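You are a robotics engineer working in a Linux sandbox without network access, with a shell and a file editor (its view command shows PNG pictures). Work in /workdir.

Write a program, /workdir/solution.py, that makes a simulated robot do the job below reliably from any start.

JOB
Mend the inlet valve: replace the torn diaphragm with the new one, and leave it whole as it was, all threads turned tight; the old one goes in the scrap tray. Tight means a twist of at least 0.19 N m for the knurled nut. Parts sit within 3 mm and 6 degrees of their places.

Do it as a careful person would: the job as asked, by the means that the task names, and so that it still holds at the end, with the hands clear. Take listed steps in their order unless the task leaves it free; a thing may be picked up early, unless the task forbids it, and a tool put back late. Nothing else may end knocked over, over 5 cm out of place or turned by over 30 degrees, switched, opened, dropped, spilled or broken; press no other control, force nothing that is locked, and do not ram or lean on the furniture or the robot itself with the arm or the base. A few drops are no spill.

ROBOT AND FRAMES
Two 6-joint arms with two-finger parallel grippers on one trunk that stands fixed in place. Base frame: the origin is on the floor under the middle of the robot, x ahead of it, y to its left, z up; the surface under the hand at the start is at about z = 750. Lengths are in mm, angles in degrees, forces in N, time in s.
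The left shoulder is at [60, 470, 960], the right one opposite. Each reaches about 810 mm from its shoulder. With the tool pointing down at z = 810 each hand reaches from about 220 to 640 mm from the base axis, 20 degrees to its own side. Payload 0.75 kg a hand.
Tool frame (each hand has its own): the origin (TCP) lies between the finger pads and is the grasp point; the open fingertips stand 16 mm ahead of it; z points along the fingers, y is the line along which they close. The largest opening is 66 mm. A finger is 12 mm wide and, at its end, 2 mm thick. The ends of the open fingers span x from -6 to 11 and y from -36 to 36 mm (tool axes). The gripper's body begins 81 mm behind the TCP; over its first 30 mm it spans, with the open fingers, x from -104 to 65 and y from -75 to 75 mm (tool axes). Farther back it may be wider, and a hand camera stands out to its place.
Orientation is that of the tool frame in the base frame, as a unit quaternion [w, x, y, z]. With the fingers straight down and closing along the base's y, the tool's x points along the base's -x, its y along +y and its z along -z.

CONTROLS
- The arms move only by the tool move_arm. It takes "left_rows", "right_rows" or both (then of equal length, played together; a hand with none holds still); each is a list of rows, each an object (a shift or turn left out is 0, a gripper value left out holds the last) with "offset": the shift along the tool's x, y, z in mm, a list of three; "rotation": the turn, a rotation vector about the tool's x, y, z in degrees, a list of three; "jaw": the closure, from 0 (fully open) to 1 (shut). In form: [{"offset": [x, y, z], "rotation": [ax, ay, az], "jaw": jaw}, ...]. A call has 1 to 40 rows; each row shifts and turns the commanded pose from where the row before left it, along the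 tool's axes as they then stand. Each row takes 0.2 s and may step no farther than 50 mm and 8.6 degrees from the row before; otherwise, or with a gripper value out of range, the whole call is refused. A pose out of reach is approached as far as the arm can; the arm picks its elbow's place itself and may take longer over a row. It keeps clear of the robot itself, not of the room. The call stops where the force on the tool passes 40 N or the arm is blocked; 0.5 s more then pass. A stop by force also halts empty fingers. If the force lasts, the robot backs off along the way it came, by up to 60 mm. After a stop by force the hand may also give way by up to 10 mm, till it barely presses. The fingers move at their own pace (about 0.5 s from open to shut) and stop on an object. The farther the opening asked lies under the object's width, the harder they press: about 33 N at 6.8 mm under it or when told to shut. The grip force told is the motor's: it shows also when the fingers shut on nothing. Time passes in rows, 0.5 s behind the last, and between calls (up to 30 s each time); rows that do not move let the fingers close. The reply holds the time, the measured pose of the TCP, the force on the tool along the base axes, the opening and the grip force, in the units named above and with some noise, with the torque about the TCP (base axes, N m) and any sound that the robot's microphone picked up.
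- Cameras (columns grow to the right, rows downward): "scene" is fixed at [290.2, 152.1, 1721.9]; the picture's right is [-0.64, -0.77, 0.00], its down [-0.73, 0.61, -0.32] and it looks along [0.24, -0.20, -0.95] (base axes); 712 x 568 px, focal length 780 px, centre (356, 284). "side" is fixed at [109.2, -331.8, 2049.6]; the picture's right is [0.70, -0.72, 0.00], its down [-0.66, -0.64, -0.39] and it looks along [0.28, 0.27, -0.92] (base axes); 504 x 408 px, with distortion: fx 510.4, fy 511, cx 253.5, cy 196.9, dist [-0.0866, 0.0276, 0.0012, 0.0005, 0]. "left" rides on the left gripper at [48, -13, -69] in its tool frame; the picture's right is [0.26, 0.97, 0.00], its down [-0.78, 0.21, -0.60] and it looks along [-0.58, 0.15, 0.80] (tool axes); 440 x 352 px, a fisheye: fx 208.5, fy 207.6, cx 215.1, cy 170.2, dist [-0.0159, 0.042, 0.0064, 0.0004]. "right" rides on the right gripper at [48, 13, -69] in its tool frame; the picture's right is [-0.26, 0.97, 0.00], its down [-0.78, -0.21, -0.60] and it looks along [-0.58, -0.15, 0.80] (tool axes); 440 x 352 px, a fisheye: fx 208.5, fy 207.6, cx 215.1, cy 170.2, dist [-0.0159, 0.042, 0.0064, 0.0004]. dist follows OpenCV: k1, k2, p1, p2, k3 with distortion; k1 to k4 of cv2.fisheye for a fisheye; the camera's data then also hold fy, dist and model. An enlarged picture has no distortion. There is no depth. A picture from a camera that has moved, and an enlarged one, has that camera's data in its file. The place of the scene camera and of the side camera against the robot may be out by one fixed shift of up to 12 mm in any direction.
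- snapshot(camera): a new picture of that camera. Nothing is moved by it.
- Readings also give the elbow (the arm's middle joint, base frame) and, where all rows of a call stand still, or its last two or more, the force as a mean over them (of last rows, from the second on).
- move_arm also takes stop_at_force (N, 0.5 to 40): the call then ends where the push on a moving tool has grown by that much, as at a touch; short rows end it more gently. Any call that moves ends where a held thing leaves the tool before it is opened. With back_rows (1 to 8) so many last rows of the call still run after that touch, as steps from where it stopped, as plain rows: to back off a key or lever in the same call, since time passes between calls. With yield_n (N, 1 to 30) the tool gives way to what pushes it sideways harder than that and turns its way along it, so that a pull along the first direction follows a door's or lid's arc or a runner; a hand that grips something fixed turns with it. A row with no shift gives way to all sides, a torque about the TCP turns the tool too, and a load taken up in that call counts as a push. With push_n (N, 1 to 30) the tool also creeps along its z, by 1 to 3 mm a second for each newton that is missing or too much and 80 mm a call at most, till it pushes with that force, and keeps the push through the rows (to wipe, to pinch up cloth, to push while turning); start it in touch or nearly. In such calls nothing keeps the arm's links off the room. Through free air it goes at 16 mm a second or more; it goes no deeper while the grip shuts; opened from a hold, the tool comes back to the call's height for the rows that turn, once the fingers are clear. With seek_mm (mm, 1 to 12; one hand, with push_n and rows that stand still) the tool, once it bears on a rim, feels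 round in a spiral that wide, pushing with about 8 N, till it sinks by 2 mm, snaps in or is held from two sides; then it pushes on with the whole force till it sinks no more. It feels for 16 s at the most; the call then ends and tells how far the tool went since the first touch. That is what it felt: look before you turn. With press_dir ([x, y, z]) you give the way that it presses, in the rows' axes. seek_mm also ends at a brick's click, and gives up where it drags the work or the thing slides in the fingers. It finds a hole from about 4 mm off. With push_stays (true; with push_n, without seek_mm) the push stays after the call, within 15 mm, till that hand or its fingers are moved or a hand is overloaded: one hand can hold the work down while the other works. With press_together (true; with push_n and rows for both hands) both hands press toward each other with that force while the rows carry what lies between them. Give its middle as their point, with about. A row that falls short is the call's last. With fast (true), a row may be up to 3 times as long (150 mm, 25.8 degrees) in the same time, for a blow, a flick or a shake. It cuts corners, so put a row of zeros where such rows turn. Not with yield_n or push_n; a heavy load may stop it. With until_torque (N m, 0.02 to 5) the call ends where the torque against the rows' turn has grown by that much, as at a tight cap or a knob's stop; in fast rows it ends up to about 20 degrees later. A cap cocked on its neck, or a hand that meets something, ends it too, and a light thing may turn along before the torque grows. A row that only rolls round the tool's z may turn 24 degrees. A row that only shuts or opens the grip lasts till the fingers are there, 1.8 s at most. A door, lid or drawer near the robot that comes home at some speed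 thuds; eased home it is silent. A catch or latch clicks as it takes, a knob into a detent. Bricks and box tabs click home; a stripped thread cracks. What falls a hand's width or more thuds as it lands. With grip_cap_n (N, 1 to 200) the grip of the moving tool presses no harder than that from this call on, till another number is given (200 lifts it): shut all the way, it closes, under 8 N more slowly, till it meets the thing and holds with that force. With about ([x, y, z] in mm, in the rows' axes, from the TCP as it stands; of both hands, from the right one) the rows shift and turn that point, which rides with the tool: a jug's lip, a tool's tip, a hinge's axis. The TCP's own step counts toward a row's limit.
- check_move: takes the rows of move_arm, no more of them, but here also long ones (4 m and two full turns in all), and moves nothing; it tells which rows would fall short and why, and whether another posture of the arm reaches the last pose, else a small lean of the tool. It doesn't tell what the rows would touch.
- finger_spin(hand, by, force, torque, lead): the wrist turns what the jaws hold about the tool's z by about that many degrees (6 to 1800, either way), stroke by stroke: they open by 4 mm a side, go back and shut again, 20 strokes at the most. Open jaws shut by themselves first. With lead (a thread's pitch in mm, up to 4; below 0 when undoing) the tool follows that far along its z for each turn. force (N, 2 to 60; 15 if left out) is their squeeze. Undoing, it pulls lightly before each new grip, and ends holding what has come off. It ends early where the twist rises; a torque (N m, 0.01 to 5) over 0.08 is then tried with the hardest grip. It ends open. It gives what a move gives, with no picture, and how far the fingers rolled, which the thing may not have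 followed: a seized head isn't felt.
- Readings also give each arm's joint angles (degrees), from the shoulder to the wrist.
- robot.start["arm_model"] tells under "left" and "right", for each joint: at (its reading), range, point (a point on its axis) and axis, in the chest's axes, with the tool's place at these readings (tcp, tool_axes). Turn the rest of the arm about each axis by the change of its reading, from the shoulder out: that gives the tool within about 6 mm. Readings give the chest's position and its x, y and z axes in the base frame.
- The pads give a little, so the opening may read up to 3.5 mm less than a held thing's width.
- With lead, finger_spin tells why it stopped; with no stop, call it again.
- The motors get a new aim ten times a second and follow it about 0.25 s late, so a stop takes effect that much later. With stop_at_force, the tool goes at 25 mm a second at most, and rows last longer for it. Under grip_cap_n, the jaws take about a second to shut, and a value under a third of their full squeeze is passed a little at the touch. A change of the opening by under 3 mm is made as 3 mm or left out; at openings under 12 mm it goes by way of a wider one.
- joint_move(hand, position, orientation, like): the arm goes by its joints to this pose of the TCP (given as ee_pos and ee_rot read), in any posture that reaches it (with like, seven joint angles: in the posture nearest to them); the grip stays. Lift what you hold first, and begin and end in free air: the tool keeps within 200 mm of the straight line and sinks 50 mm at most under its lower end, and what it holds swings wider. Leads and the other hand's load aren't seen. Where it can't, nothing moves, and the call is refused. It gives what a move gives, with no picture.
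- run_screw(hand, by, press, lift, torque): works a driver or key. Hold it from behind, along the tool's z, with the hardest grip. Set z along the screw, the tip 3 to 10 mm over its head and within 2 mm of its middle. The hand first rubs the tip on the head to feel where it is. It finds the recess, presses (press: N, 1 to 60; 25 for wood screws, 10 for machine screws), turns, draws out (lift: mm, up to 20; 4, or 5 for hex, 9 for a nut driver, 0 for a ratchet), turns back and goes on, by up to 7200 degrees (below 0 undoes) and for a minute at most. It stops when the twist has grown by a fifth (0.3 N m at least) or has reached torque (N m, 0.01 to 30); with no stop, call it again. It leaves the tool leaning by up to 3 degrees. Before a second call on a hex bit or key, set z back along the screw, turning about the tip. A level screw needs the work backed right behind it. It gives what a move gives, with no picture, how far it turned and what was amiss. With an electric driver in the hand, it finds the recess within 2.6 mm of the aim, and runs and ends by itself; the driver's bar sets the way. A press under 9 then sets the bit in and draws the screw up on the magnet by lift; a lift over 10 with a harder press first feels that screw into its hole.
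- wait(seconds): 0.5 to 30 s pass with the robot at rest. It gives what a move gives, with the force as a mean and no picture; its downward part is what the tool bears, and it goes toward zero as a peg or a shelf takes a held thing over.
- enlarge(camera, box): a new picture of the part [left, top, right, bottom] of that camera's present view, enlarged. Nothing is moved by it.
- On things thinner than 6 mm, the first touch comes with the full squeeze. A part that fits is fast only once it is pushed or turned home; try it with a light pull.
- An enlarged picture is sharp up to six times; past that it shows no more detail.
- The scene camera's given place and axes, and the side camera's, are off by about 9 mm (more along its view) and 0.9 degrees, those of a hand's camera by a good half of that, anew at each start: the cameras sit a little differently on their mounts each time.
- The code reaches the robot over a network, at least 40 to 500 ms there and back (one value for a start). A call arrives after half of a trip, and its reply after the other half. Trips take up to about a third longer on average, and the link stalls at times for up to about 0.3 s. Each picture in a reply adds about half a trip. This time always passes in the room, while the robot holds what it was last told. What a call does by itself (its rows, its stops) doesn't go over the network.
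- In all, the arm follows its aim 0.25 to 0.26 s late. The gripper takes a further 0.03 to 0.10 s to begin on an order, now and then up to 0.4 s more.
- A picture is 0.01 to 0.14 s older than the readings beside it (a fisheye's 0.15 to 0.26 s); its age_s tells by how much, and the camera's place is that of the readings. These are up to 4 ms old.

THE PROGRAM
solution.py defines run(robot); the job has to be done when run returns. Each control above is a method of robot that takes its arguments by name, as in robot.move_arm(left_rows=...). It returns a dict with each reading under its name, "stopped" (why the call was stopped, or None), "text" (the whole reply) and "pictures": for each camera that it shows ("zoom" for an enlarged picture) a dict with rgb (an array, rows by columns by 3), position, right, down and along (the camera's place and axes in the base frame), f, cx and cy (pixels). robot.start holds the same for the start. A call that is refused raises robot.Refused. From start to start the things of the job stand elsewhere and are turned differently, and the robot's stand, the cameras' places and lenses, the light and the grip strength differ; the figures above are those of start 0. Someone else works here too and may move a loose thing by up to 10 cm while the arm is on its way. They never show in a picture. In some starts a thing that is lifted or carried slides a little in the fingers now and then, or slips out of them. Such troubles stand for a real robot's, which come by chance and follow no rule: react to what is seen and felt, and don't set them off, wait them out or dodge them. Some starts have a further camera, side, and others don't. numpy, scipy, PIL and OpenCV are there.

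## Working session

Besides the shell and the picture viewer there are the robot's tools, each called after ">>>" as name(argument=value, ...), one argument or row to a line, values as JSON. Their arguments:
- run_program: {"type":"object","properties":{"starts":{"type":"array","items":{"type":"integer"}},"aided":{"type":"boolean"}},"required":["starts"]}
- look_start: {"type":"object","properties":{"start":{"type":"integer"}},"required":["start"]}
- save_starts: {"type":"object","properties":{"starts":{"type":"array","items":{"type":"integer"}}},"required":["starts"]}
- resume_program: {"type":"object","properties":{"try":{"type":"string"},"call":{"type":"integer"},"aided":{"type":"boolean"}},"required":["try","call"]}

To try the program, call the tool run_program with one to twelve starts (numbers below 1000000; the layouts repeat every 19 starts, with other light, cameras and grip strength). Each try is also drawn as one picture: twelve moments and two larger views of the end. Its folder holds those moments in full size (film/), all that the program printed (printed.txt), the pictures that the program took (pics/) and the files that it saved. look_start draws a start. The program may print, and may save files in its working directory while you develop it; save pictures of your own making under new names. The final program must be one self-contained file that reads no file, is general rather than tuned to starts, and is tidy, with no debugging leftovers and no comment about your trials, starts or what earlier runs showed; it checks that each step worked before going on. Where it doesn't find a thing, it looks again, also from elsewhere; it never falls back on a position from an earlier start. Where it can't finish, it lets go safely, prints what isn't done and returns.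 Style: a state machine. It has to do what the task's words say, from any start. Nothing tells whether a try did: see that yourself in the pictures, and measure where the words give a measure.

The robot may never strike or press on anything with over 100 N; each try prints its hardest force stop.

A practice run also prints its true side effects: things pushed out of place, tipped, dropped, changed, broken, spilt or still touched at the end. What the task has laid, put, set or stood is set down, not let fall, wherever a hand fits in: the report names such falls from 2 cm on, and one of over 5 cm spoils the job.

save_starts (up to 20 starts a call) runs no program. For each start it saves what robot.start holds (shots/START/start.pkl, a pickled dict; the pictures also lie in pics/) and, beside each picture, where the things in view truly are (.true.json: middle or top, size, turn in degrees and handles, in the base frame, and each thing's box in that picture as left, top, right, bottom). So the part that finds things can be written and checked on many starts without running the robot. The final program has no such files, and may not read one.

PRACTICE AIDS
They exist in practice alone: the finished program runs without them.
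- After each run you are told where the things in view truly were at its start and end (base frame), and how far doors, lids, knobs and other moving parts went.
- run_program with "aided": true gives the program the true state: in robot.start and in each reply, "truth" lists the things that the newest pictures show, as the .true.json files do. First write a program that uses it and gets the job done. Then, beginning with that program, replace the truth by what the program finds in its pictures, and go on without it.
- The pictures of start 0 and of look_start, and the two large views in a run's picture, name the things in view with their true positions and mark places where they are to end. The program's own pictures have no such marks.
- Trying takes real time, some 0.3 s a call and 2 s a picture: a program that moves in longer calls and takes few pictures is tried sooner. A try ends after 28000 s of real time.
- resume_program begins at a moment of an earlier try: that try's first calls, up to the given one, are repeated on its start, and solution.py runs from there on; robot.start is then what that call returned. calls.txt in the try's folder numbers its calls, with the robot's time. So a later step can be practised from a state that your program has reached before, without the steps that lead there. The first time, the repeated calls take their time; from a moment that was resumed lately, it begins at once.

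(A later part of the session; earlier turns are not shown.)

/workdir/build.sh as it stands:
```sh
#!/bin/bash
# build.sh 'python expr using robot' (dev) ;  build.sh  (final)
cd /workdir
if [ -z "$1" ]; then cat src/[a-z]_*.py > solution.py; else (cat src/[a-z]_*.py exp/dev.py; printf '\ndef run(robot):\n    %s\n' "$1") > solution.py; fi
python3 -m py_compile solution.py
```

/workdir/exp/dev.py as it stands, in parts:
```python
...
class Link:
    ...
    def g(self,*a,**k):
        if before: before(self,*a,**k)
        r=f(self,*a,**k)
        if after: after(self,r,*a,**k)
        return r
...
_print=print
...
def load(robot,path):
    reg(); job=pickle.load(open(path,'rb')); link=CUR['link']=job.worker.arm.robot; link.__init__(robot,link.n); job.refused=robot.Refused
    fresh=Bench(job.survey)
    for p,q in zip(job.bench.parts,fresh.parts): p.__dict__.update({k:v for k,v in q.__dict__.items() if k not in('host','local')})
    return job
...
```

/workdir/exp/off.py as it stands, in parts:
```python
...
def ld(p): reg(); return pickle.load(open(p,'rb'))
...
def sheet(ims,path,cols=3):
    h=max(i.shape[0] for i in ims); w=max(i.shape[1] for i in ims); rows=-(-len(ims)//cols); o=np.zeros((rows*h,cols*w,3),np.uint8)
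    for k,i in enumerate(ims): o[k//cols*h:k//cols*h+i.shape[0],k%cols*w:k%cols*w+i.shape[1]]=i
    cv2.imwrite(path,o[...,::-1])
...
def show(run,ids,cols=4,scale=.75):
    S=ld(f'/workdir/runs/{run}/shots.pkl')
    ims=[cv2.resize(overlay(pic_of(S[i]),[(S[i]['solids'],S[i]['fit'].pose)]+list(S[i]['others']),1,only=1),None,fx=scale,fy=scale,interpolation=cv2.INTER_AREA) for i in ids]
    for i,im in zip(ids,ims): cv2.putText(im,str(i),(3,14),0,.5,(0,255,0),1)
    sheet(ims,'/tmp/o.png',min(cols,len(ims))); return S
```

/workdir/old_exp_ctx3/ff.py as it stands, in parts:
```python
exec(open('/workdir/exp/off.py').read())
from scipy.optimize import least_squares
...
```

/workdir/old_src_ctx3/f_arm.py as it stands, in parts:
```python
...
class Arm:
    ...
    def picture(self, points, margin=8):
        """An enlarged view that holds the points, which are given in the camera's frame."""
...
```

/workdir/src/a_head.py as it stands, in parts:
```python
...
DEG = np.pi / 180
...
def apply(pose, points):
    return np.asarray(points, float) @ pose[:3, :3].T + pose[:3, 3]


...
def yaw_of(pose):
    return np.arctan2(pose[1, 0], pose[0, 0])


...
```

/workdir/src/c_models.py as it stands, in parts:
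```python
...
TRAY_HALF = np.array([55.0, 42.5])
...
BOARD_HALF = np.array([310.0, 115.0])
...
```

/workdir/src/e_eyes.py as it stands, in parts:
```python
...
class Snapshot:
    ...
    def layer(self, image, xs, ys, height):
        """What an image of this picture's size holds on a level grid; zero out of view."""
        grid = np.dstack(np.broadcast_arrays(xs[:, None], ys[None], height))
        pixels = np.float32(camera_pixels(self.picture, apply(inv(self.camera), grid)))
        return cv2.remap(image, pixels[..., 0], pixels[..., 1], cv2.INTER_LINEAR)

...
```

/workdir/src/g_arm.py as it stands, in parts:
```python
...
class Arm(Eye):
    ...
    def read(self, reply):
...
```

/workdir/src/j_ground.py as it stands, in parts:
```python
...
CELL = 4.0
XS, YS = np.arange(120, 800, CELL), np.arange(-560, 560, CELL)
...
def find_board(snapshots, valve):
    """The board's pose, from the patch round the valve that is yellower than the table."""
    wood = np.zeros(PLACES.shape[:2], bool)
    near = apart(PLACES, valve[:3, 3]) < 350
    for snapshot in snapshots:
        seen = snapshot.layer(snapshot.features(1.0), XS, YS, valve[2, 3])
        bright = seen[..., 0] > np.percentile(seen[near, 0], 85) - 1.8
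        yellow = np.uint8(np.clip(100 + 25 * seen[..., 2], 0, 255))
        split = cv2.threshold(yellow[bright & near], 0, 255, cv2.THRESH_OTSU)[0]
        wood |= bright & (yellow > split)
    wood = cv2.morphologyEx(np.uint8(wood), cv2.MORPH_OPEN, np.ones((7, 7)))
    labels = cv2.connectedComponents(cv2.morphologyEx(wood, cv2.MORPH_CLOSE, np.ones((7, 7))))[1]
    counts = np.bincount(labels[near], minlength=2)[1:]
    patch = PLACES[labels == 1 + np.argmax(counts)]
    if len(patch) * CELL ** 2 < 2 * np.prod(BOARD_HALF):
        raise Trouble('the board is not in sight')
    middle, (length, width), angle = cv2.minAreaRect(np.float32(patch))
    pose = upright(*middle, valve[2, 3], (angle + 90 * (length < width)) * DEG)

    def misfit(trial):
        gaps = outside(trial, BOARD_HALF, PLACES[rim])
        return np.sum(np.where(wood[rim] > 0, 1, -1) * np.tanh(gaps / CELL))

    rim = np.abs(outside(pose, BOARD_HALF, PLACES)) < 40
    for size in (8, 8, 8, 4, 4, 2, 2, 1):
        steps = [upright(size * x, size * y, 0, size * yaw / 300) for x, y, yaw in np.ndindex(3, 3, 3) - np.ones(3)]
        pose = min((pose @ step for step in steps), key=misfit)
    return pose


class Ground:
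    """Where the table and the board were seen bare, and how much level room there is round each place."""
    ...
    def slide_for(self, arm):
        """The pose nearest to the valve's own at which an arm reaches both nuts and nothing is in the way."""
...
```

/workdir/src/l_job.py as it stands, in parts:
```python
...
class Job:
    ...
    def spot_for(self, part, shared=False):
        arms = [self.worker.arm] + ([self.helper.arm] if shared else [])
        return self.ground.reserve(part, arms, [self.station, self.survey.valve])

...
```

```bash
cd /workdir && cat src/l_job* exp/dev.py exp/off.py
```

```text
# ---------------------------------------------------------------- the job

OVERVIEWS = [(450, 260), (330, 330), (330, 110)]   # where each hand, on its own side, looks down on the table
TRIES = 4


class Job:
    """The state machine. Each state is a method that gives the next one's name, and can be taken up again."""

    def __init__(self, robot):
        arms = [Arm(robot, side) for side in ('right', 'left')]
        self.refused = robot.Refused
        self.cameras = [Eye(robot, name) for name in ('scene', 'side') if name in robot.start['pictures']]
        self.survey = Survey(arms)
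        self.bench = Bench(self.survey)
        self.hands = [Hand(arm, self.bench) for arm in arms]
        self.worker, self.helper = self.hands
        self.active = self.worker
        self.snapshots, self.ground = [], None
        self.home, self.station = None, None   # where the valve stood, and where it is worked on
        self.fitted, self.twists = [], {}
        self.state, self.failures = 'find_valve', {}

    def use(self, hand):
        """Give one hand the room over the table."""
        for other in self.hands:
            if other is not hand:
                other.park()
        self.active = hand
        return hand

    # ---- states

    def find_valve(self):
        for hand in self.hands:
            hand.park()
        around = shift(480, 0, TABLE_TOP + BOARD_THICKNESS)
        for eye in self.cameras + self.hands:
            if isinstance(eye, Hand):
                self.use(eye).go(upright(360, 150 * eye.arm.sign, 1050) @ DOWN)
                eye = eye.arm
            fit = self.bench.search(eye, self.survey, around, 330, 180)
            if fit:
                pose = eye.camera @ fit.pose
                self.survey.place_valve(upright(*pose[:2, 3], around[2, 3], yaw_of(pose)), spread(60, 60, 2, 0.1, 0.1, 10))
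                self.worker, self.helper = sorted(self.hands, key=lambda hand: farther_stud(self.survey.valve, hand.arm))
                return 'look_round'
        raise Trouble('the valve is not to be found')

    def look_round(self):
        bench = self.bench
        self.snapshots = []
        for hand in (self.worker, self.helper):
            self.use(hand).find_valve(180)
            hand.calibrate()
            for x, y in OVERVIEWS:
                hand.go(upright(x, y * hand.arm.sign, bench.level + 290) @ DOWN)
                self.snapshots.append(hand.arm.snapshot())
                for part in (bench.new, bench.tray):
                    if part.local is None and x < 400:
                        bench.find(hand.arm, part, shift(480, y * hand.arm.sign), 220, 90, self.snapshots[-1])
            hand.calibrate_fingers()
        return 'plan'

    def plan(self):
        bench = self.bench
        bench.board = find_board(self.snapshots, self.survey.valve)
        for part in (bench.new, bench.tray):
            if part.local is None:
                self.locate(part, bench.board, 340)
        self.ground = Ground(bench, self.snapshots)
        self.home = self.survey.valve
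        self.station = self.ground.slide_for(self.worker.arm)
        return 'bring_near'

    def bring_near(self):
        self.bring(self.bench.new, self.worker, self.station)
        self.reach_valve()
        bench = self.bench
        for part in [bench.old, bench.bonnet, bench.yoke, bench.coil] + bench.nuts:
            self.spot_for(part, part is bench.old and self.worker.arm.name == 'right')
        return 'take_off_nuts'

    def take_off_nuts(self):
        for nut in self.bench.nuts:
            if nut.host is self.survey:
                self.reach_valve()
                self.use(self.worker).spin(nut, THREAD + 1.5)
            self.lay_aside(nut)
        return 'strip'

    def strip(self):
        for part in (self.bench.yoke, self.bench.coil, self.bench.bonnet):
            self.lay_aside(part)
        return 'move_plunger'

    def move_plunger(self):
        bench, hand = self.bench, self.worker
        if bench.spring.host is hand.arm:
            self.refit_spring()
        if bench.plunger.host is hand.arm and not hand.has_at_hand(bench.new):
            hand.fit_in(bench.plunger, bench.old, 5)
        if bench.plunger.host is not hand.arm:
            self.use(hand).go_over(levelled(bench.pose(bench.new)) @ DOWN)
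            hand.look_at(bench.new, 4.0)
            self.bring(bench.new, hand)
            self.reach_valve()
            self.use(hand).pick(bench.plunger)
            if hand.spring_at_tips():
                bench.plunger.host, bench.plunger.local = hand.origin
                bench.hand_over(bench.spring, hand.arm, hand.arm.tool @ shift(z=bench.spring.grasp) @ DOWN)
                hand.gripped = bench.spring.local
                raise Trouble('the spring came up without the plunger')
        hand.fit_in(bench.plunger, bench.new, 5)
        return 'take_out_old'

    def take_out_old(self):
        bench = self.bench
        if self.tray_spot(self.worker) is None:
            self.lay_aside(bench.old, shared=True)
        else:
            self.scrap(self.worker)
        return 'build_up'

    def build_up(self):
        bench = self.bench
        for part in (bench.new, bench.bonnet, bench.coil, bench.yoke):
            if part not in self.fitted:
                self.bring(part, self.worker)
                self.reach_valve()
                self.use(self.worker).fit_in(part, self.survey, 5 if part is bench.new else 4)
                self.fitted.append(part)
        return 'run_nuts_down'

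    def run_nuts_down(self):
        for nut, height in zip(self.bench.nuts, (0.2, 0.7)):
            if nut.host is not self.survey:
                self.bring(nut, self.worker)
                self.reach_valve()
                self.use(self.worker).start_nut(nut)
            self.reach_valve()
            if (inv(nut.seat) @ nut.local)[2, 3] > height:
                self.worker.spin(nut, height)
        return 'tighten'

    def tighten(self):
        """The yoke is a see-saw, so the nuts are tightened in turn."""
        first, second = self.bench.nuts
        self.reach_valve()
        self.worker.twist(second, SNUG)
        for nut in (first, second, first):
            self.twists[nut] = self.worker.twist(nut, TIGHT)
        return 'scrap_old'

    def scrap_old(self):
        if self.bench.old.host is not self.bench.tray:
            hand = next((hand for hand in (self.helper, self.worker) if self.tray_spot(hand) is not None), None)
            if hand is None:
                raise Trouble('no hand reaches the scrap tray', self.bench.tray)
            self.bring(self.bench.old, hand)
            self.scrap(hand)
        return 'put_back'

    def put_back(self):
        if apart(self.survey.valve[:3, 3], self.home[:3, 3]) > 20:
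            self.use(self.worker).drag(self.home)
        return 'inspect'

    def inspect(self):
        bench, hand = self.bench, self.use(self.worker)
        hand.face(apply(self.survey.valve, [0, 0, 80]), 0, 0, 0, 200)
        hand.look_at(self.survey, 1.0)
        heights = [hand.nut_height(nut) for nut in bench.nuts]
        if any(height is not None and height > 2.6 for height in heights):
            print('Not done: a nut stands high over its seat.')
        return 'done'

    # ---- steps that several states share

    def spot_for(self, part, shared=False):
        arms = [self.worker.arm] + ([self.helper.arm] if shared else [])
        return self.ground.reserve(part, arms, [self.station, self.survey.valve])

    def lay_aside(self, part, shared=False):
        if part.host is not None:
            self.reach_valve()
            self.use(self.worker).pick(part)
            self.worker.set_down(part, self.spot_for(part, shared))

    def bring(self, part, hand, valve=None):
        """See to it that a part that lies about is at hand; the other arm passes it on if need be."""
        if part.host is None and hand.has_at_hand(part, valve) or self.bench.bearer(part) is self.survey:
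            return
        leans = (0, 12, -12, 24, -24)
        mover = next((other for other in self.hands if part.host is other.arm), None)
        if mover is hand and lean_of(self.bench.pose(part) @ inv(hand.arm.tool @ DOWN)) < 4 * DEG:
            return
        if mover is None:
            pose = self.bench.pose(part)
            mover = hand.handiest(self.hands, lambda other: 5 * (other is not hand) + min(
                other.effort(pose @ grasp) for grasp in other.grasps(part, leans)))
        spot = self.ground.reserve(part, {hand.arm, mover.arm}, [self.station, self.survey.valve])
        self.use(mover).pick(part, leans)
        mover.set_down(part, spot)

    def reach_valve(self):
        """Slide the valve to where the working arm gets straight down on both nuts, unless it is there."""
        hand = self.worker
        for _ in range(3):
            self.station = self.ground.slide_for(hand.arm)
            if apart(self.station[:3, 3], self.survey.valve[:3, 3]) < 8:
                return
            part = self.bench.held_by(hand.arm)
            if part:
                hand.set_down(part, self.spot_for(part))
            self.use(hand).drag(self.station)

    def tray_spot(self, hand):
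        """A place in the tray, in its frame, that a hand gets straight down on; None where there is none."""
        bench = self.bench
        choices = [(min(hand.effort(levelled(bench.tray.local @ spot) @ hand.grasp_on(bench.old, yaw)) for yaw in ANY_TURN)
                    + abs(spot[0, 3]) / 30, spot) for spot in (shift(x, 0, 4) for x in (0, -20, 20))]
        cost, spot = min(choices, key=lambda choice: choice[0])
        return spot if np.isfinite(cost) else None

    def scrap(self, hand):
        old, tray = self.bench.old, self.bench.tray
        if old.host is not tray:
            self.use(hand).pick(old)
            hand.set_down(old, self.tray_spot(hand), tray)

    def refit_spring(self):
        spring, hand = self.bench.spring, self.worker
        hand.insert(spring, self.bench.plunger, 0)
        hand.let_go(spring, self.bench.plunger)
        spring.local = spring.seat

    def locate(self, part, around, reach=140):
        """Search for a part with the hand at work, the other hand and the fixed cameras, till one finds it."""
        hands = [self.active] + [hand for hand in self.hands if hand is not self.active]
        if self.use(hands[0]).find(part, around, reach):
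            return
        for hand in self.hands:
            hand.park()
        for eye in self.cameras:
            if self.bench.find(eye, part, self.bench.board, 400, 180):
                around = part.local
                break
        for hand in sorted(self.hands, key=lambda hand: apart(hand.arm.chain.shoulder, around[:3, 3])):
            if self.use(hand).find(part, around, reach + 60):
                return
        raise Trouble(f'the {part.name} is not to be found', part)

    # ---- when something goes wrong

    def withdraw(self, hand):
        """Take an empty hand off whatever it touches. Gives the part that it was to hold and has lost."""
        arm, part = hand.arm, self.bench.held_by(hand.arm)
        if part and hand.holds(part):
            return None
        arm.relax()
        arm.open_to(min(max(arm.opening + 12, 38), FULL_OPENING) if arm.opening > 20 else 26)
        if part:
            part.host, part.local = hand.origin
        arm.rise(arm.tool[2, 3] + 25, 6.0)
        return part

    def recover(self, part):
        """Get the hand clear, and find the valve and a missing part again."""
        hand = self.active
        part = self.withdraw(hand) or part
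        if self.ground is None:
            return
        hand.find_valve()
        if part is None or self.bench.bearer(part) is hand.arm:
            return
        if part.host is not None:
            hand.face(self.bench.pose(part)[:3, 3], 0, 0, 0, 170)
            if hand.look(part, 3.0, 4.0):
                return
        self.locate(part, self.bench.board if part.local is None else self.bench.pose(part))

    def step(self):
        try:
            self.state = getattr(self, self.state)()
        except (Trouble, self.refused) as trouble:
            print(f'{self.state}: {trouble}')
            self.failures[self.state] = self.failures.get(self.state, 0) + 1
            if self.failures[self.state] > TRIES:
                print(f'Not done: the job stops at {self.state}, and the steps after it are left undone.')
                self.state = 'done'
                return
            try:
                self.recover(getattr(trouble, 'part', None))
            except (Trouble, self.refused) as trouble:
                print(f'recovering: {trouble}')

    def leave(self):
        """Set down what is still held, and take both hands clear."""
        for hand in sorted(self.hands, key=lambda hand: hand is not self.active):
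            try:
                part = self.bench.held_by(hand.arm)
                if part and hand.holds(part):
                    hand.set_down(part, self.ground.reserve(part, [hand.arm], [self.survey.valve]))
                elif hand.arm.tool[2, 3] < hand.cruising_height() - 20:
                    self.withdraw(hand)
                hand.park()
            except (Trouble, self.refused) as trouble:
                print(f'Not done: the {hand.arm.name} hand is not clear: {trouble}')


def run(robot):
    job = Job(robot)
    while job.state != 'done':
        job.step()
    job.leave()

import pickle, sys, time, traceback
np.set_printoptions(precision=2,suppress=True,linewidth=200)
U=np.array([1,1,1,DEG,DEG,DEG])
TRACE=[]; SHOTS=[]; LOG=[]; LAST={}; CUR={}
class Link:
    def __init__(s,robot,n=0): s.r=robot; s.n=n; s.start=robot.start; s.Refused=robot.Refused; s.last=robot.start; s.t=robot.start.get('t',0)
    def __getstate__(s): return {'n':s.n}
    def __setstate__(s,d): s.n=d['n']
    def __getattr__(s,k):
        if k.startswith('__') or k=='r': raise AttributeError(k)
        def f(**kw):
            s.n+=1; s.last=getattr(s.r,k)(**kw); s.t=s.last.get('t',s.t)
            if s.last.get('stopped'): tr('  STOP',s.last['stopped'][:100])
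            return s.last
        return f
def reg():
    import types
    m=types.ModuleType(__name__); m.__dict__.update(globals()); sys.modules[__name__]=m
def tr(*a): TRACE.append('%4d '%CUR['link'].n+' '.join(str(x) for x in a))
def _wrap(cls,name,after=None,before=None):
    f=getattr(cls,name)
    def g(self,*a,**k):
        if before: before(self,*a,**k)
        r=f(self,*a,**k)
        if after: after(self,r,*a,**k)
        return r
    setattr(cls,name,g)
_fit=fit_model
def fit_model(view,solids,guess,prior,others=()):
    f=_fit(view,solids,guess,prior,others); LAST.update(solids=solids,prior=prior,others=others,fit=f,guess=guess); return f
_view=View.__init__
def _vi(self,picture): _view(self,picture); self.pic={**picture,'rgb':None}; self.jpg=cv2.imencode('.jpg',picture['rgb'],[1,95])[1]
View.__init__=_vi
def _keep(eye,nm,f,guess,prior):
    tr('  see#%d'%len(SHOTS),eye.name[0],nm,'%.2f n%d'%(f.share,f.count),(to_vector(inv(guess)@f.pose)/U).round(1))
    SHOTS.append(dict(LAST,tag=nm,pic=eye.view.pic,jpg=eye.view.jpg,call=eye.robot.n,truth=eye.robot.last.get('truth'),cam=eye.camera,mount=getattr(eye,'mount',None),fit=f,guess=guess,prior=prior))
_wrap(Bench,'fit',lambda s,f,eye,thing,pose,doubt,*a,**k:_keep(eye,getattr(thing,'name','valve')+('@hand' if s.bearer(thing) is eye else ''),f,inv(eye.camera)@pose,doubt))
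_wrap(Bench,'see_fingers',lambda s,r,arm:_keep(arm,'fingers',LAST['fit'],LAST['guess'],LAST['prior']))
_wrap(Arm,'settle',lambda s,r,*a,**k:tr('  settle',r.round(1)))
_wrap(Arm,'poise',lambda s,r,pose,*a,**k:tr('  poise',pose_gap(s.chain.pose(s.swung(s.angles,pose[2,3])+s.offsets),pose)[:2].round(1),'up %.1f'%(s.tool[2,3]-pose[2,3]),'elbow %.0f'%(s.angles[2]/DEG)))
_wrap(Arm,'dip',lambda s,r,h:tr('  dip lag %.1f'%(s.tool[2,3]-h),'F %.1f'%s.force[2]))
_wrap(Arm,'sink',lambda s,r,pose,*a,**k:tr('  sink left %.1f'%r,pose_gap(pose,s.tool)[:2].round(1),'F %.1f'%s.force[2]))
_wrap(Arm,'open_to',lambda s,r,o,**k:tr('  jaw',o,s.opening))
_wrap(Arm,'roll_to',lambda s,r,*a,**k:tr('  roll %.0f lag %.1f Mz %.2f op %.1f'%(s.angles[5]/DEG,(s.aim[5]-s.angles[5])/DEG,s.moment[2],s.opening)) if s.opening<30 else 0)
_wrap(Arm,'shove',lambda s,r,f,*a:tr('  shove',f.round(),s.tool[:3,3].round(1),s.force.round(),'yaw %.1f'%(yaw_of(s.tool)/DEG)))
_wrap(Hand,'nut_height',lambda s,r,nut:tr('  height',None if r is None else round(r,1),'count %.1f'%(inv(nut.seat)@nut.local)[2,3]))
_wrap(Hand,'sits',lambda s,r,p:tr('  sits',r,(to_vector(inv(p.seat)@p.local)/U).round(1)))
_wrap(Hand,'spring_at_tips',lambda s,r:tr('  spring_at_tips',r))
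_wrap(Hand,'calibrate_fingers',lambda s,r:tr('CAL',s.arm.name,(s.arm.offsets/DEG).round(1),s.arm.mount[:3,3].round(1),'sag',(s.arm.sag/DEG).round(1)))
_wrap(Ground,'reserve',lambda s,r,p,*a:tr('  spot',p.name,r[:3,3].round()))
_wrap(Hand,'drag',lambda s,r,t:tr('  dragged',(to_vector(inv(t)@s.survey.valve)/U).round(1)),lambda s,t:tr('DRAG',s.survey.valve[:3,3].round(),t[:3,3].round()))
_wrap(Hand,'twist',lambda s,r,*a:tr('  felt %.2f'%r))
for _n in('pick','set_down','insert','spin','twist','find'):
    _wrap(Hand,_n,None,lambda s,p,*a,_n=_n,**k:tr(_n.upper(),s.arm.name,p.name,'t %.0f'%s.arm.robot.t))
_wrap(Job,'recover',None,lambda s,p:tr('RECOVER',p and p.name))
_play=Arm.play
def _logged(self,aims,jaw=None,*a,**o):
    q0,a0=self.angles,self.aim; r=_play(self,aims,jaw,*a,**o); LOG.append((self.name,q0,a0,self.angles,self.aim,self.force,self.moment,len(aims),self.aim_known,self.robot.n)); return r
Arm.play=_logged
_print=print
def print(*a):
    _print(*a,'@%d'%CUR['link'].n if CUR else '')
    if CUR: tr('PRINT',*a)
def save(job,name):
    reg(); keep=job.refused; job.refused=None; eyes=job.cameras+[h.arm for h in job.hands]; views=[e.view for e in eyes]; snaps=job.snapshots
    for e in eyes: e.view=None
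    if job.state not in('plan','bring_near'): job.snapshots=[]
    pickle.dump(job,open(name+'.pkl','wb')); job.refused=keep; job.snapshots=snaps
    for e,v in zip(eyes,views): e.view=v
def dump():
    open('trace.txt','w').write('\n'.join(TRACE)+'\n'); reg(); pickle.dump(SHOTS,open('shots.pkl','wb')); pickle.dump(LOG,open('log.pkl','wb'))
def begin(robot):
    CUR['link']=Link(robot); return Job(CUR['link'])
def load(robot,path):
    reg(); job=pickle.load(open(path,'rb')); link=CUR['link']=job.worker.arm.robot; link.__init__(robot,link.n); job.refused=robot.Refused
    fresh=Bench(job.survey)
    for p,q in zip(job.bench.parts,fresh.parts): p.__dict__.update({k:v for k,v in q.__dict__.items() if k not in('host','local')})
    return job
def drive(job,until='done'):
    try:
        while job.state not in('done',until):
            tr('=== STATE',job.state,'t %.0f'%CUR['link'].t); save(job,'s%04d_%s'%(CUR['link'].n,job.state)); job.step(); dump()
        save(job,'s%04d_%s'%(CUR['link'].n,job.state))
        if job.state=='done': job.leave(); _print('twists',[round(v,2) for v in job.twists.values()])
    except Exception as e:
        tb=traceback.extract_tb(e.__traceback__); print('CRASH',repr(e)[:200],' < '.join('%s:%d'%(f.name,f.lineno) for f in tb[::-1]))
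    dump()
# offline: gives all src + dev names, and ld(path)
import glob,os
os.environ['OMP_NUM_THREADS']='1'
_n=__name__; __name__='<run_path>'
for _f in sorted(glob.glob('/workdir/src/[a-z]_*.py'))+['/workdir/exp/dev.py']: exec(compile(open(_f).read(),_f,'exec'))
def ld(p): reg(); return pickle.load(open(p,'rb'))
def overlay(pic,scene,scale=2,col=(255,0,255),only=99):
    v=View(pic); im=cv2.resize(pic['rgb'],None,fx=scale,fy=scale,interpolation=cv2.INTER_CUBIC)
    for i,(m,p) in enumerate(scene[:only]):
        import copy
        mm=[copy.copy(s) for s in m]
        for s in mm: s.fit=True
        e=Edges(v,mm,p,[x for j,x in enumerate(scene) if j!=i],spacing=3,guard=1.0)
        for q in (v.project(apply(p,e.points))+.5)*scale-.5: cv2.circle(im,(int(round(q[0]*8)),int(round(q[1]*8))),5,col,-1,cv2.LINE_AA,3)
    return im
def sheet(ims,path,cols=3):
    h=max(i.shape[0] for i in ims); w=max(i.shape[1] for i in ims); rows=-(-len(ims)//cols); o=np.zeros((rows*h,cols*w,3),np.uint8)
    for k,i in enumerate(ims): o[k//cols*h:k//cols*h+i.shape[0],k%cols*w:k%cols*w+i.shape[1]]=i
    cv2.imwrite(path,o[...,::-1])
def geofit(obs,build,P,free,iters=3,width=2.0,fixpose=False,verbose=True):
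    """obs: list of dict(view,pose,others,key,prior,guess); build(P,key)->solids"""
    for it in range(iters):
        keys={o['key'] for o in obs}
        base={k:build(P,k) for k in keys}
        pert={n:{k:build({**P,n:P[n]+0.05},k) for k in keys} for n in free}
        H=np.zeros((len(free),)*2);g=np.zeros(len(free));store=[];res=[]
        for o in obs:
            v=o['view'];S=base[o['key']]; e=Edges(v,S,o['pose'],o['others'])
            if len(e.points)<10: store.append(None); continue
            px,J=edge_slopes(v,e,o['pose']); off,w=edge_offsets(v,e,px,width*1.5)
            w=np.minimum(w/0.4,1)/(1+(off/width)**2)**2/1.5**2; res.append(off[w>0.1])
            G=np.zeros((len(px),len(free))); si=e.origin[:,0].astype(int)
            for j,n in enumerate(free):
                for s in np.unique(si):
                    m=si==s; C=pert[n][o['key']][s].corners; a=C[e.origin[m,1].astype(int)]; b=C[e.origin[m,2].astype(int)]
                    G[m,j]=np.sum((a+e.origin[m,3:4]*(b-a)-e.points[m])*J[m,:3],1)/0.05
            F=np.linalg.inv(o['prior']); A=J.T@(w[:,None]*J)+F; B=J.T@(w[:,None]*G); a=J.T@(w*off)-F@to_vector(inv(o['guess'])@o['pose'])
            Ai=np.linalg.inv(A); H+=G.T@(w[:,None]*G)-B.T@Ai@B; g+=G.T@(w*off)-B.T@Ai@a; store.append((Ai,B,a))
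        H+=np.eye(len(free))*1.0
        d=np.linalg.solve(H,g)
        for n,x in zip(free,d): P[n]+=x
        for o,s in zip(obs,store):
            if s: o['pose']=o['pose']@from_vector(s[0]@(s[2]-s[1]@d))
    sd=np.sqrt(np.diag(np.linalg.inv(H)))
    if verbose: print('med res %.2f'%np.median(np.abs(np.concatenate(res))),' '.join('%s=%.2f(%.2f)'%(n,P[n],s) for n,s in zip(free,sd)))
def pic_of(s): return {**s['pic'],'rgb':cv2.imdecode(s['jpg'],1)}
def show(run,ids,cols=4,scale=.75):
    S=ld(f'/workdir/runs/{run}/shots.pkl')
    ims=[cv2.resize(overlay(pic_of(S[i]),[(S[i]['solids'],S[i]['fit'].pose)]+list(S[i]['others']),1,only=1),None,fx=scale,fy=scale,interpolation=cv2.INTER_AREA) for i in ids]
    for i,im in zip(ids,ims): cv2.putText(im,str(i),(3,14),0,.5,(0,255,0),1)
    sheet(ims,'/tmp/o.png',min(cols,len(ims))); return S
```

```bash
cd /workdir && ./build.sh "drive(begin(robot),'bring_near')" && cat exp/mock.py | head -80
```

```text
# dry test of solution.py: perfect arms, fits return their guess.  python3 exp/mock.py [start]
import sys,pickle,os,numpy as np
os.makedirs('/tmp/mock',exist_ok=True); os.chdir('/tmp/mock')
G={'__name__':'<run_path>'}; exec(compile(open('/workdir/solution.py').read(),'solution.py','exec'),G); globals().update({k:v for k,v in G.items() if not k.startswith('__')})
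class Mock:
    class Refused(Exception): pass
    def __init__(s,k):
        s.start=pickle.load(open(f'/workdir/shots/{k}/start.pkl','rb')); s.arms={h:Arm(s,h) for h in('left','right')}; s.q={h:a.angles for h,a in s.arms.items()}; s.op={h:66. for h in s.q}; s.t=0
    def adopt(s,W):
        for h,a in W.arms.items(): s.arms[h].chain=a.chain; s.arms[h].mount=a.told_mount; s.q[h]=a.aim.copy(); s.op[h]=a.opening
    def reply(s,**k):
        r=dict(t=s.t,stopped=None,text='',truth=[],**k)
        for h,q in s.q.items():
            p=s.arms[h].chain.pose(q); x,y,z,w=Rotation.from_matrix(p[:3,:3]).as_quat()
            r.update({h+'_ee_pos':p[:3,3],h+'_ee_rot':[w,x,y,z],h+'_joint angles':np.insert(np.degrees(q),2,0),h+'_opening':s.op[h],h+'_wrist_force':np.zeros(3),h+'_moment':np.zeros(3),h+'_grip_force':0})
        return r
    def move_arm(s,**k):
        for h in s.q:
            rows=k.get(h+'_rows',[]); assert len(rows)<=40; s.t+=len(rows)*.2+.35
            for r in rows:
                o,t=np.array(r.get('offset',[0,0,0.])),np.radians(r.get('rotation',[0,0,0.])); ch=s.arms[h].chain
                assert np.linalg.norm(o)<=50 and np.linalg.norm(t)<=(8.6 if t[:2].any() else 24)*DEG,r
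                q=ch.angles(ch.pose(s.q[h])@from_vector(np.r_[o,t]),s.q[h]); assert q is not None,'reach'; s.q[h]=q
                if 'jaw' in r: s.op[h]=66*(1-r['jaw'])
        return s.reply()
    def joint_move(s,hand,like,**k): s.q[hand]=np.radians(np.delete(like,2)); s.t+=.9; return s.reply()
    def wait(s,seconds): return s.reply()
    def cam(s,c):
        if c not in s.q: return dict(s.start['pictures'][c])
        p=s.arms[c].chain.pose(s.q[c])@s.arms[c].mount
        return {**s.start['pictures'][c],'position':p[:3,3],'right':p[:3,0],'down':p[:3,1],'along':p[:3,2]}
    def snapshot(s,camera): return {'pictures':{camera:s.cam(camera)}}
    def enlarge(s,camera,box): assert box[2]>box[0] and box[3]>box[1]; s.t+=.5; return {'pictures':{'zoom':s.cam(camera)}}
G['_fit' if '_fit' in G else 'fit_model']=lambda v,m,g,p,o=():G['Fit'](g,np.diag([9,9,9,1e4,1e4,1e4]),.9,200)
G['Hand'].holds=lambda s,p:True
if os.path.exists('/workdir/exp/mockpatch.py'): exec(open('/workdir/exp/mockpatch.py').read())
for k in sys.argv[1:] or [4]:
    M=Mock(k); G['run'](M); print('mock',k,'t %.0f'%M.t)
```

>>> run_program(
  starts=[4,0],
)

```text
start 4: the program ran to its end; ended at 149 s after 102 calls; force stops 0; side effects: none; picture: runs/037_start4/film.png
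truly, at the start (base frame, mm): inlet valve body middle [428.0, -96.0, 816.0], turned -89.0 degrees; new diaphragm middle [411.0, -233.0, 770.0], turned -100.0 degrees; valve bonnet middle [428.0, -96.0, 832.0], turned -89.0 degrees; spacer ring middle [428.0, -96.0, 819.0], turned -89.0 degrees; solenoid coil middle [416.0, -96.0, 839.0], turned -89.0 degrees; yoke plate middle [428.0, -96.0, 857.0], turned -89.0 degrees; coil plug middle [393.0, -97.0, 842.0], turned -89.0 degrees; knurled nut middle [427.0, -58.0, 869.0], turned -89.0 degrees; knurled nut middle [429.0, -134.0, 869.0], turned -89.0 degrees; inlet scrap top [435.0, 186.0, 763.0], turned -100.0 degrees; scrap tray middle [435.0, 186.0, 770.0], turned -100.0 degrees; inlet valve parts board middle [456.0, -36.0, 754.0], turned -100.0 degrees
truly, at the end (base frame, mm): inlet valve body middle [428.0, -96.0, 816.0], turned -89.0 degrees; new diaphragm middle [411.0, -233.0, 770.0], turned -100.0 degrees; valve bonnet middle [428.0, -96.0, 832.0], turned -89.0 degrees; spacer ring middle [428.0, -96.0, 819.0], turned -89.0 degrees; solenoid coil middle [416.0, -96.0, 839.0], turned -89.0 degrees; yoke plate middle [428.0, -96.0, 857.0], turned -89.0 degrees; coil plug middle [393.0, -97.0, 842.0], turned -89.0 degrees; knurled nut middle [427.0, -58.0, 869.0], turned -89.0 degrees; knurled nut middle [429.0, -134.0, 869.0], turned -89.0 degrees; inlet scrap top [435.0, 186.0, 763.0], turned -100.0 degrees; scrap tray middle [435.0, 186.0, 770.0], turned -100.0 degrees; inlet valve parts board middle [456.0, -36.0, 754.0], turned -100.0 degrees; teal napkin middle [619.0, -506.0, 769.0], its own corners [[691.0, -514.0, 752.0], [665.0, -587.0, 751.0], [624.0, -536.0, 799.0], [642.0, -422.0, 751.0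]], 26% lying open
CRASH TypeError("unsupported operand type(s) for -: 'ndindex' and 'float'") find_board:1198 < plan:1739 < step:1957 < drive:2071 @102

start 0: the program ran to its end; ended at 157 s after 102 calls; force stops 0; side effects: none; picture: runs/037_start0/film.png
truly, at the start (base frame, mm): inlet valve body middle [527.0, -127.0, 816.0], turned -110.0 degrees; new diaphragm middle [475.0, -358.0, 770.0], turned -3.0 degrees; valve bonnet middle [527.0, -127.0, 832.0], turned -110.0 degrees; solenoid coil middle [516.0, -123.0, 839.0], turned -110.0 degrees; yoke plate middle [527.0, -127.0, 857.0], turned -110.0 degrees; coil plug middle [494.0, -114.0, 842.0], turned -110.0 degrees; knurled nut middle [540.0, -91.0, 869.0], turned -110.0 degrees; knurled nut middle [514.0, -162.0, 869.0], turned -110.0 degrees; inlet scrap top [448.0, 134.0, 763.0], turned -89.0 degrees; scrap tray middle [448.0, 134.0, 770.0], turned -89.0 degrees; inlet valve parts board middle [510.0, -80.0, 754.0], turned -89.0 degrees
truly, at the end (base frame, mm): inlet valve body middle [527.0, -127.0, 816.0], turned -110.0 degrees; new diaphragm middle [475.0, -358.0, 770.0], turned -3.0 degrees; valve bonnet middle [527.0, -127.0, 832.0], turned -110.0 degrees; spacer ring middle [527.0, -127.0, 819.0], turned -110.0 degrees; solenoid coil middle [516.0, -123.0, 839.0], turned -110.0 degrees; yoke plate middle [527.0, -127.0, 857.0], turned -110.0 degrees; coil plug middle [494.0, -114.0, 842.0], turned -110.0 degrees; knurled nut middle [540.0, -91.0, 869.0], turned -110.0 degrees; knurled nut middle [514.0, -162.0, 869.0], turned -110.0 degrees; inlet scrap top [448.0, 134.0, 763.0], turned -89.0 degrees; scrap tray middle [448.0, 134.0, 770.0], turned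 -89.0 degrees; inlet valve parts board middle [510.0, -80.0, 754.0], turned -89.0 degrees; teal napkin middle [620.0, -555.0, 769.0], its own corners [[691.0, -563.0, 752.0], [665.0, -637.0, 751.0], [624.0, -586.0, 799.0], [642.0, -472.0, 751.0]], 26% lying open
CRASH TypeError("unsupported operand type(s) for -: 'ndindex' and 'float'") find_board:1198 < plan:1739 < step:1957 < drive:2071 @102
```

```bash
cd /workdir && cat runs/037_start4/trace.txt; ls runs/037_start4 | head -30
```

```text
   0 === STATE find_valve t 0
   6   see#0 s valve 0.71 n366 [ 2.5 -2.4  5.6 -0.6  0.6  2.6]
   7   see#1 s valve 0.56 n302 [-3.3  3.1  6.6  0.5 -0.6 -1.1]
   8   see#2 s valve 0.11 n77 [ 0.7 -4.5  2.   3.  -1.3  1.6]
   9   see#3 s valve 0.08 n43 [-2.  -3.3 -2.4  2.2 -0.1 -1.2]
   9 === STATE look_round t 8
  13   see#4 r valve 0.75 n297 [ 5.4 -7.3  2.1 -3.2 -1.9  2.6]
  14   see#5 r valve 0.93 n362 [-4.7  0.2  2.   3.2  2.   6.3]
  17   see#6 r valve 0.93 n393 [ 2.  -1.7  0.1 -0.  -0.3 -0.2]
  20   see#7 r valve 0.79 n354 [ 0.1  0.   0.6 -0.8  1.   0.2]
  23   see#8 r valve 0.76 n300 [-2.2 -4.2  2.3 -0.6  0.1 -0.1]
  26   see#9 r valve 0.87 n403 [-0.5  0.8  0.4  0.6  0.3 -0.1]
  29   see#10 r valve 0.88 n373 [ 1.4 -1.1 -0.8  0.3 -0.   0.1]
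  32   see#11 r valve 0.92 n587 [ 0.1 -0.2  0.1  0.2  0.  -0. ]
  35   see#12 r valve 0.80 n401 [-0.2  0.2  0.1  0.1  0.  -0.1]
  42   see#13 r new diaphragm 0.78 n193 [-2.9  1.4  5.3 -0.2 -0.1  0. ]
  43   see#14 r scrap tray 0.06 n10 [ 2.5  4.2  1.4 -0.5 -0.1  2.8]
  44   see#15 r scrap tray 0.11 n22 [-3.8  3.4 -2.   0.2  0.4  1.4]
  45   see#16 r scrap tray 0.01 n1 [ 0.2 -1.8 -0.1  0.1 -0.1  4. ]
  46   see#17 r scrap tray 0.03 n5 [-0.2 -1.7 -0.2  0.  -0.1  2.2]
  50   see#18 r scrap tray 0.33 n48 [-1.  -0.  -0.1 -0.4  0.3  1.4]
  51   see#19 r scrap tray 0.31 n54 [-0.1 -0.1 -0.   0.   1.  13.8]
  52   see#20 r scrap tray 0.04 n7 [ 2.2  3.9  1.1 -0.5 -0.5  2.5]
  53   see#21 r scrap tray 0.38 n51 [ 0.4 -6.   1.9 -0.1  0.1  1.3]
  54   jaw 24 23.8
  55   see#22 r fingers 1.00 n209 [-0.4  0.6 -1.1  0.1 -0.  -0.3]
  56   jaw 46 45.9
  57   see#23 r fingers 1.00 n200 [-0.3  0.3  0.1  0.   0.   0.1]
  57 CAL right [ 0.4 -0.1  0.1  0.2  2.9 -4.4] [ 47.9  11.8 -69.3] sag [-0.  -0.8 -0.4  0.1 -0.   0. ]
  63   see#24 l valve 0.90 n410 [-3.9  5.6  1.9  3.3  1.8  5.6]
  64   see#25 l valve 0.76 n346 [ 4.5 -5.1  1.9 -3.2 -1.9 12.1]
  67   see#26 l valve 0.82 n362 [ 5.   2.6  0.8 -0.4  0.5 -0.3]
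  70   see#27 l valve 0.79 n333 [-2.8 -1.8 -1.3  0.1  0.4  0.4]
  73   see#28 l valve 0.92 n464 [-1.3 -0.1  0.2  0.2  0.7  0. ]
  76   see#29 l valve 0.79 n259 [-0.2  0.3 -0.3  0.   0.2  0.3]
  79   see#30 l valve 0.86 n389 [ 0.1  1.1  0.7  0.2 -0.1  0.6]
  82   see#31 l valve 0.93 n500 [-0.4  0.6 -0.7  0.3  0.5 -0. ]
  85   see#32 l valve 0.96 n484 [-0.1 -0.7  0.2  0.2  0.  -0.1]
  92   see#33 l scrap tray 0.74 n101 [-3.  -2.1 -4.5  1.   1.1 -0.1]
  93   see#34 l scrap tray 0.71 n102 [  4.6   5.9  -4.3  -1.2  -0.8 -22.8]
  94   see#35 l scrap tray 0.36 n63 [-4.3 -1.7 -0.8 -0.2  0.2  1.9]
  95   see#36 l scrap tray 0.22 n40 [-0.9 -9.1 -0.8  2.6  0.8 13.2]
  99   jaw 24 24.1
 100   see#37 l fingers 0.91 n115 [-0.3  0.7 -0.8  0.  -0.  -0.1]
 101   jaw 46 46.2
 102   see#38 l fingers 1.00 n207 [-0.3  0.5  0.7 -0.1  0.1  0.2]
 102 CAL left [-0.6 -0.4  0.3  2.8  0.5  4.1] [ 48.8 -16.2 -68.9] sag [-0.  -0.9 -0.4 -0.  -0.1 -0. ]
 102 === STATE plan t 149
 102 PRINT CRASH TypeError("unsupported operand type(s) for -: 'ndindex' and 'float'") find_board:1198 < plan:1739 < step:1957 < drive:2071
calls.txt
film
film.png
log.pkl
pics
printed.txt
s0000_find_valve.pkl
s0009_look_round.pkl
s0102_plan.pkl
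shots.pkl
solution.py
trace.txt
```

```bash
cd /workdir && python3 - <<'E'
import re
s=open('src/j_ground.py').read()
s=s.replace("for x, y, yaw in np.ndindex(3, 3, 3) - np.ones(3)]","for x, y, yaw in np.mgrid[-1:2, -1:2, -1:2].reshape(3, -1).T]")
open('src/j_ground.py','w').write(s)
E
cat > exp/ground.py <<'E'
exec(open('/workdir/exp/off.py').read())
import sys
class L: n=0
CUR['link']=L
ims=[]
for run in sys.argv[1:]:
    job=ld(glob.glob(f'/workdir/runs/{run}/s*_plan.pkl')[0]); b=job.bench
    t=time.time(); b.board=find_board(job.snapshots,job.survey.valve); g=Ground(b,job.snapshots); st=g.slide_for(job.worker.arm)
    job.ground=g; job.station=st
    _print(run,'valve',job.survey.valve[:3,3].round(),'%.0f'%(yaw_of(job.survey.valve)/DEG),'board',b.board[:3,3].round(),'%.1f'%(yaw_of(b.board)/DEG),'slide',(st-job.survey.valve)[:2,3],'tray',None if b.tray.local is None else b.tray.local[:3,3].round(),'new',None if b.new.local is None else b.new.local[:3,3].round(),'%.1fs'%(time.time()-t))
    for part in [b.old,b.bonnet,b.yoke,b.coil]+b.nuts:
        try: job.spot_for(part,part is b.old and job.worker.arm.name=='right')
        except Trouble as e: _print(e)
    top=np.median([np.where(l.sum(2,keepdims=True)>0,l,np.nan) for l in [s.layer(np.float32(s.picture['rgb']),XS,YS,b.level) for s in job.snapshots]],axis=0) if 0 else np.nanmedian([np.where(l.sum(2,keepdims=True)>0,l,np.nan) for l in [s.layer(np.float32(s.picture['rgb']),XS,YS,b.level) for s in job.snapshots]],axis=0)
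    top=np.uint8(np.nan_to_num(top)); top[g.room==0]=top[g.room==0]//2+np.uint8([0,0,100])
    K=2.5; im=np.ascontiguousarray(cv2.resize(top,None,fx=K,fy=K)[::-1,::-1])
    def px(p): return (int(im.shape[1]-1-(p[1]-YS[0]+2)/CELL*K),int(im.shape[0]-1-(p[0]-XS[0]+2)/CELL*K))
    def rect(pose,h,c): cv2.polylines(im,[np.int32([px(p) for p in apply(pose,[[h[0],h[1],0],[-h[0],h[1],0],[-h[0],-h[1],0],[h[0],-h[1],0]])])],True,c,1)
    rect(b.board,BOARD_HALF,(0,255,0)); rect(st,(75,48),(255,255,0))
    if b.tray.local is not None: rect(b.tray.local,TRAY_HALF,(0,255,0))
    if b.new.local is not None: cv2.circle(im,px(b.new.local[:3,3]),int(19/CELL*K),(0,255,0),1)
    for p,s in g.spots.items(): cv2.circle(im,px(s[:3,3]),int(p.radius/CELL*K),(255,0,255),1); cv2.putText(im,p.name[:1],px(s[:3,3]),0,.4,(255,255,255))
    cv2.putText(im,run,(3,14),0,.5,(0,255,0),1); ims.append(im)
sheet(ims,'/tmp/o.png',2)
E
python3 -W ignore exp/ground.py 037_start4 037_start0
```

```text
037_start4 valve [ 424. -100.  760.] -89 board [445. -36. 760.] 79.5 slide [0. 0.] tray [434. 179. 751.] new [ 400. -229.  760.] 0.5s
037_start0 valve [ 537. -123.  760.] -110 board [510. -69. 760.] 91.0 slide [-40. -40.] tray [458. 135. 753.] new [ 482. -347.  759.] 0.5s
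```

View /tmp/o.png

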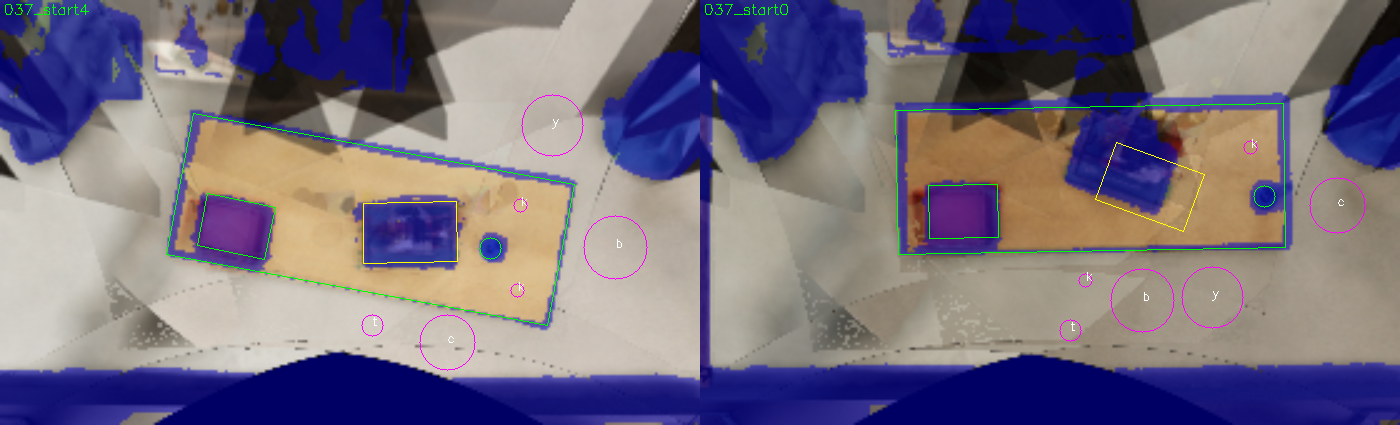

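```bash
cd /workdir && python3 - <<'E'
exec(open('/workdir/exp/off.py').read())
import json
for k in (4,0,7):
  for t in json.load(open(f'shots/{k}/pics/000_scene.true.json')) if isinstance(json.load(open(f'shots/{k}/pics/000_scene.true.json')),list) else json.load(open(f'shots/{k}/pics/000_scene.true.json'))['things']:
    if 'scrap' in t['name']: _print(t)
show('037_start4',[33,34],2,1.5)
E
```

```text
{'name': 'inlet scrap', 'top': [435.0, 186.0, 763.0], 'size': [104.0, 79.0], 'yaw': -100.0}
{'name': 'scrap tray', 'centre': [435.0, 186.0, 770.0], 'size': [110.0, 85.0, 22.0], 'yaw': -100.0, 'tilt': 0, 'foot_top_z': [759.0, 781.0], 'box': [233, 219, 309, 282]}
{'name': 'inlet scrap', 'top': [448.0, 134.0, 763.0], 'size': [104.0, 79.0], 'yaw': -89.0}
{'name': 'scrap tray', 'centre': [448.0, 134.0, 770.0], 'size': [110.0, 85.0, 22.0], 'yaw': -89.0, 'tilt': 0, 'foot_top_z': [759.0, 781.0], 'box': [215, 376, 325, 485]}
{'name': 'inlet scrap', 'top': [423.0, 244.0, 763.0], 'size': [104.0, 79.0], 'yaw': -93.0}
{'name': 'scrap tray', 'centre': [423.0, 244.0, 770.0], 'size': [110.0, 85.0, 22.0], 'yaw': -93.0, 'tilt': 0, 'foot_top_z': [759.0, 781.0], 'box': [253, 252, 309, 299]}
```

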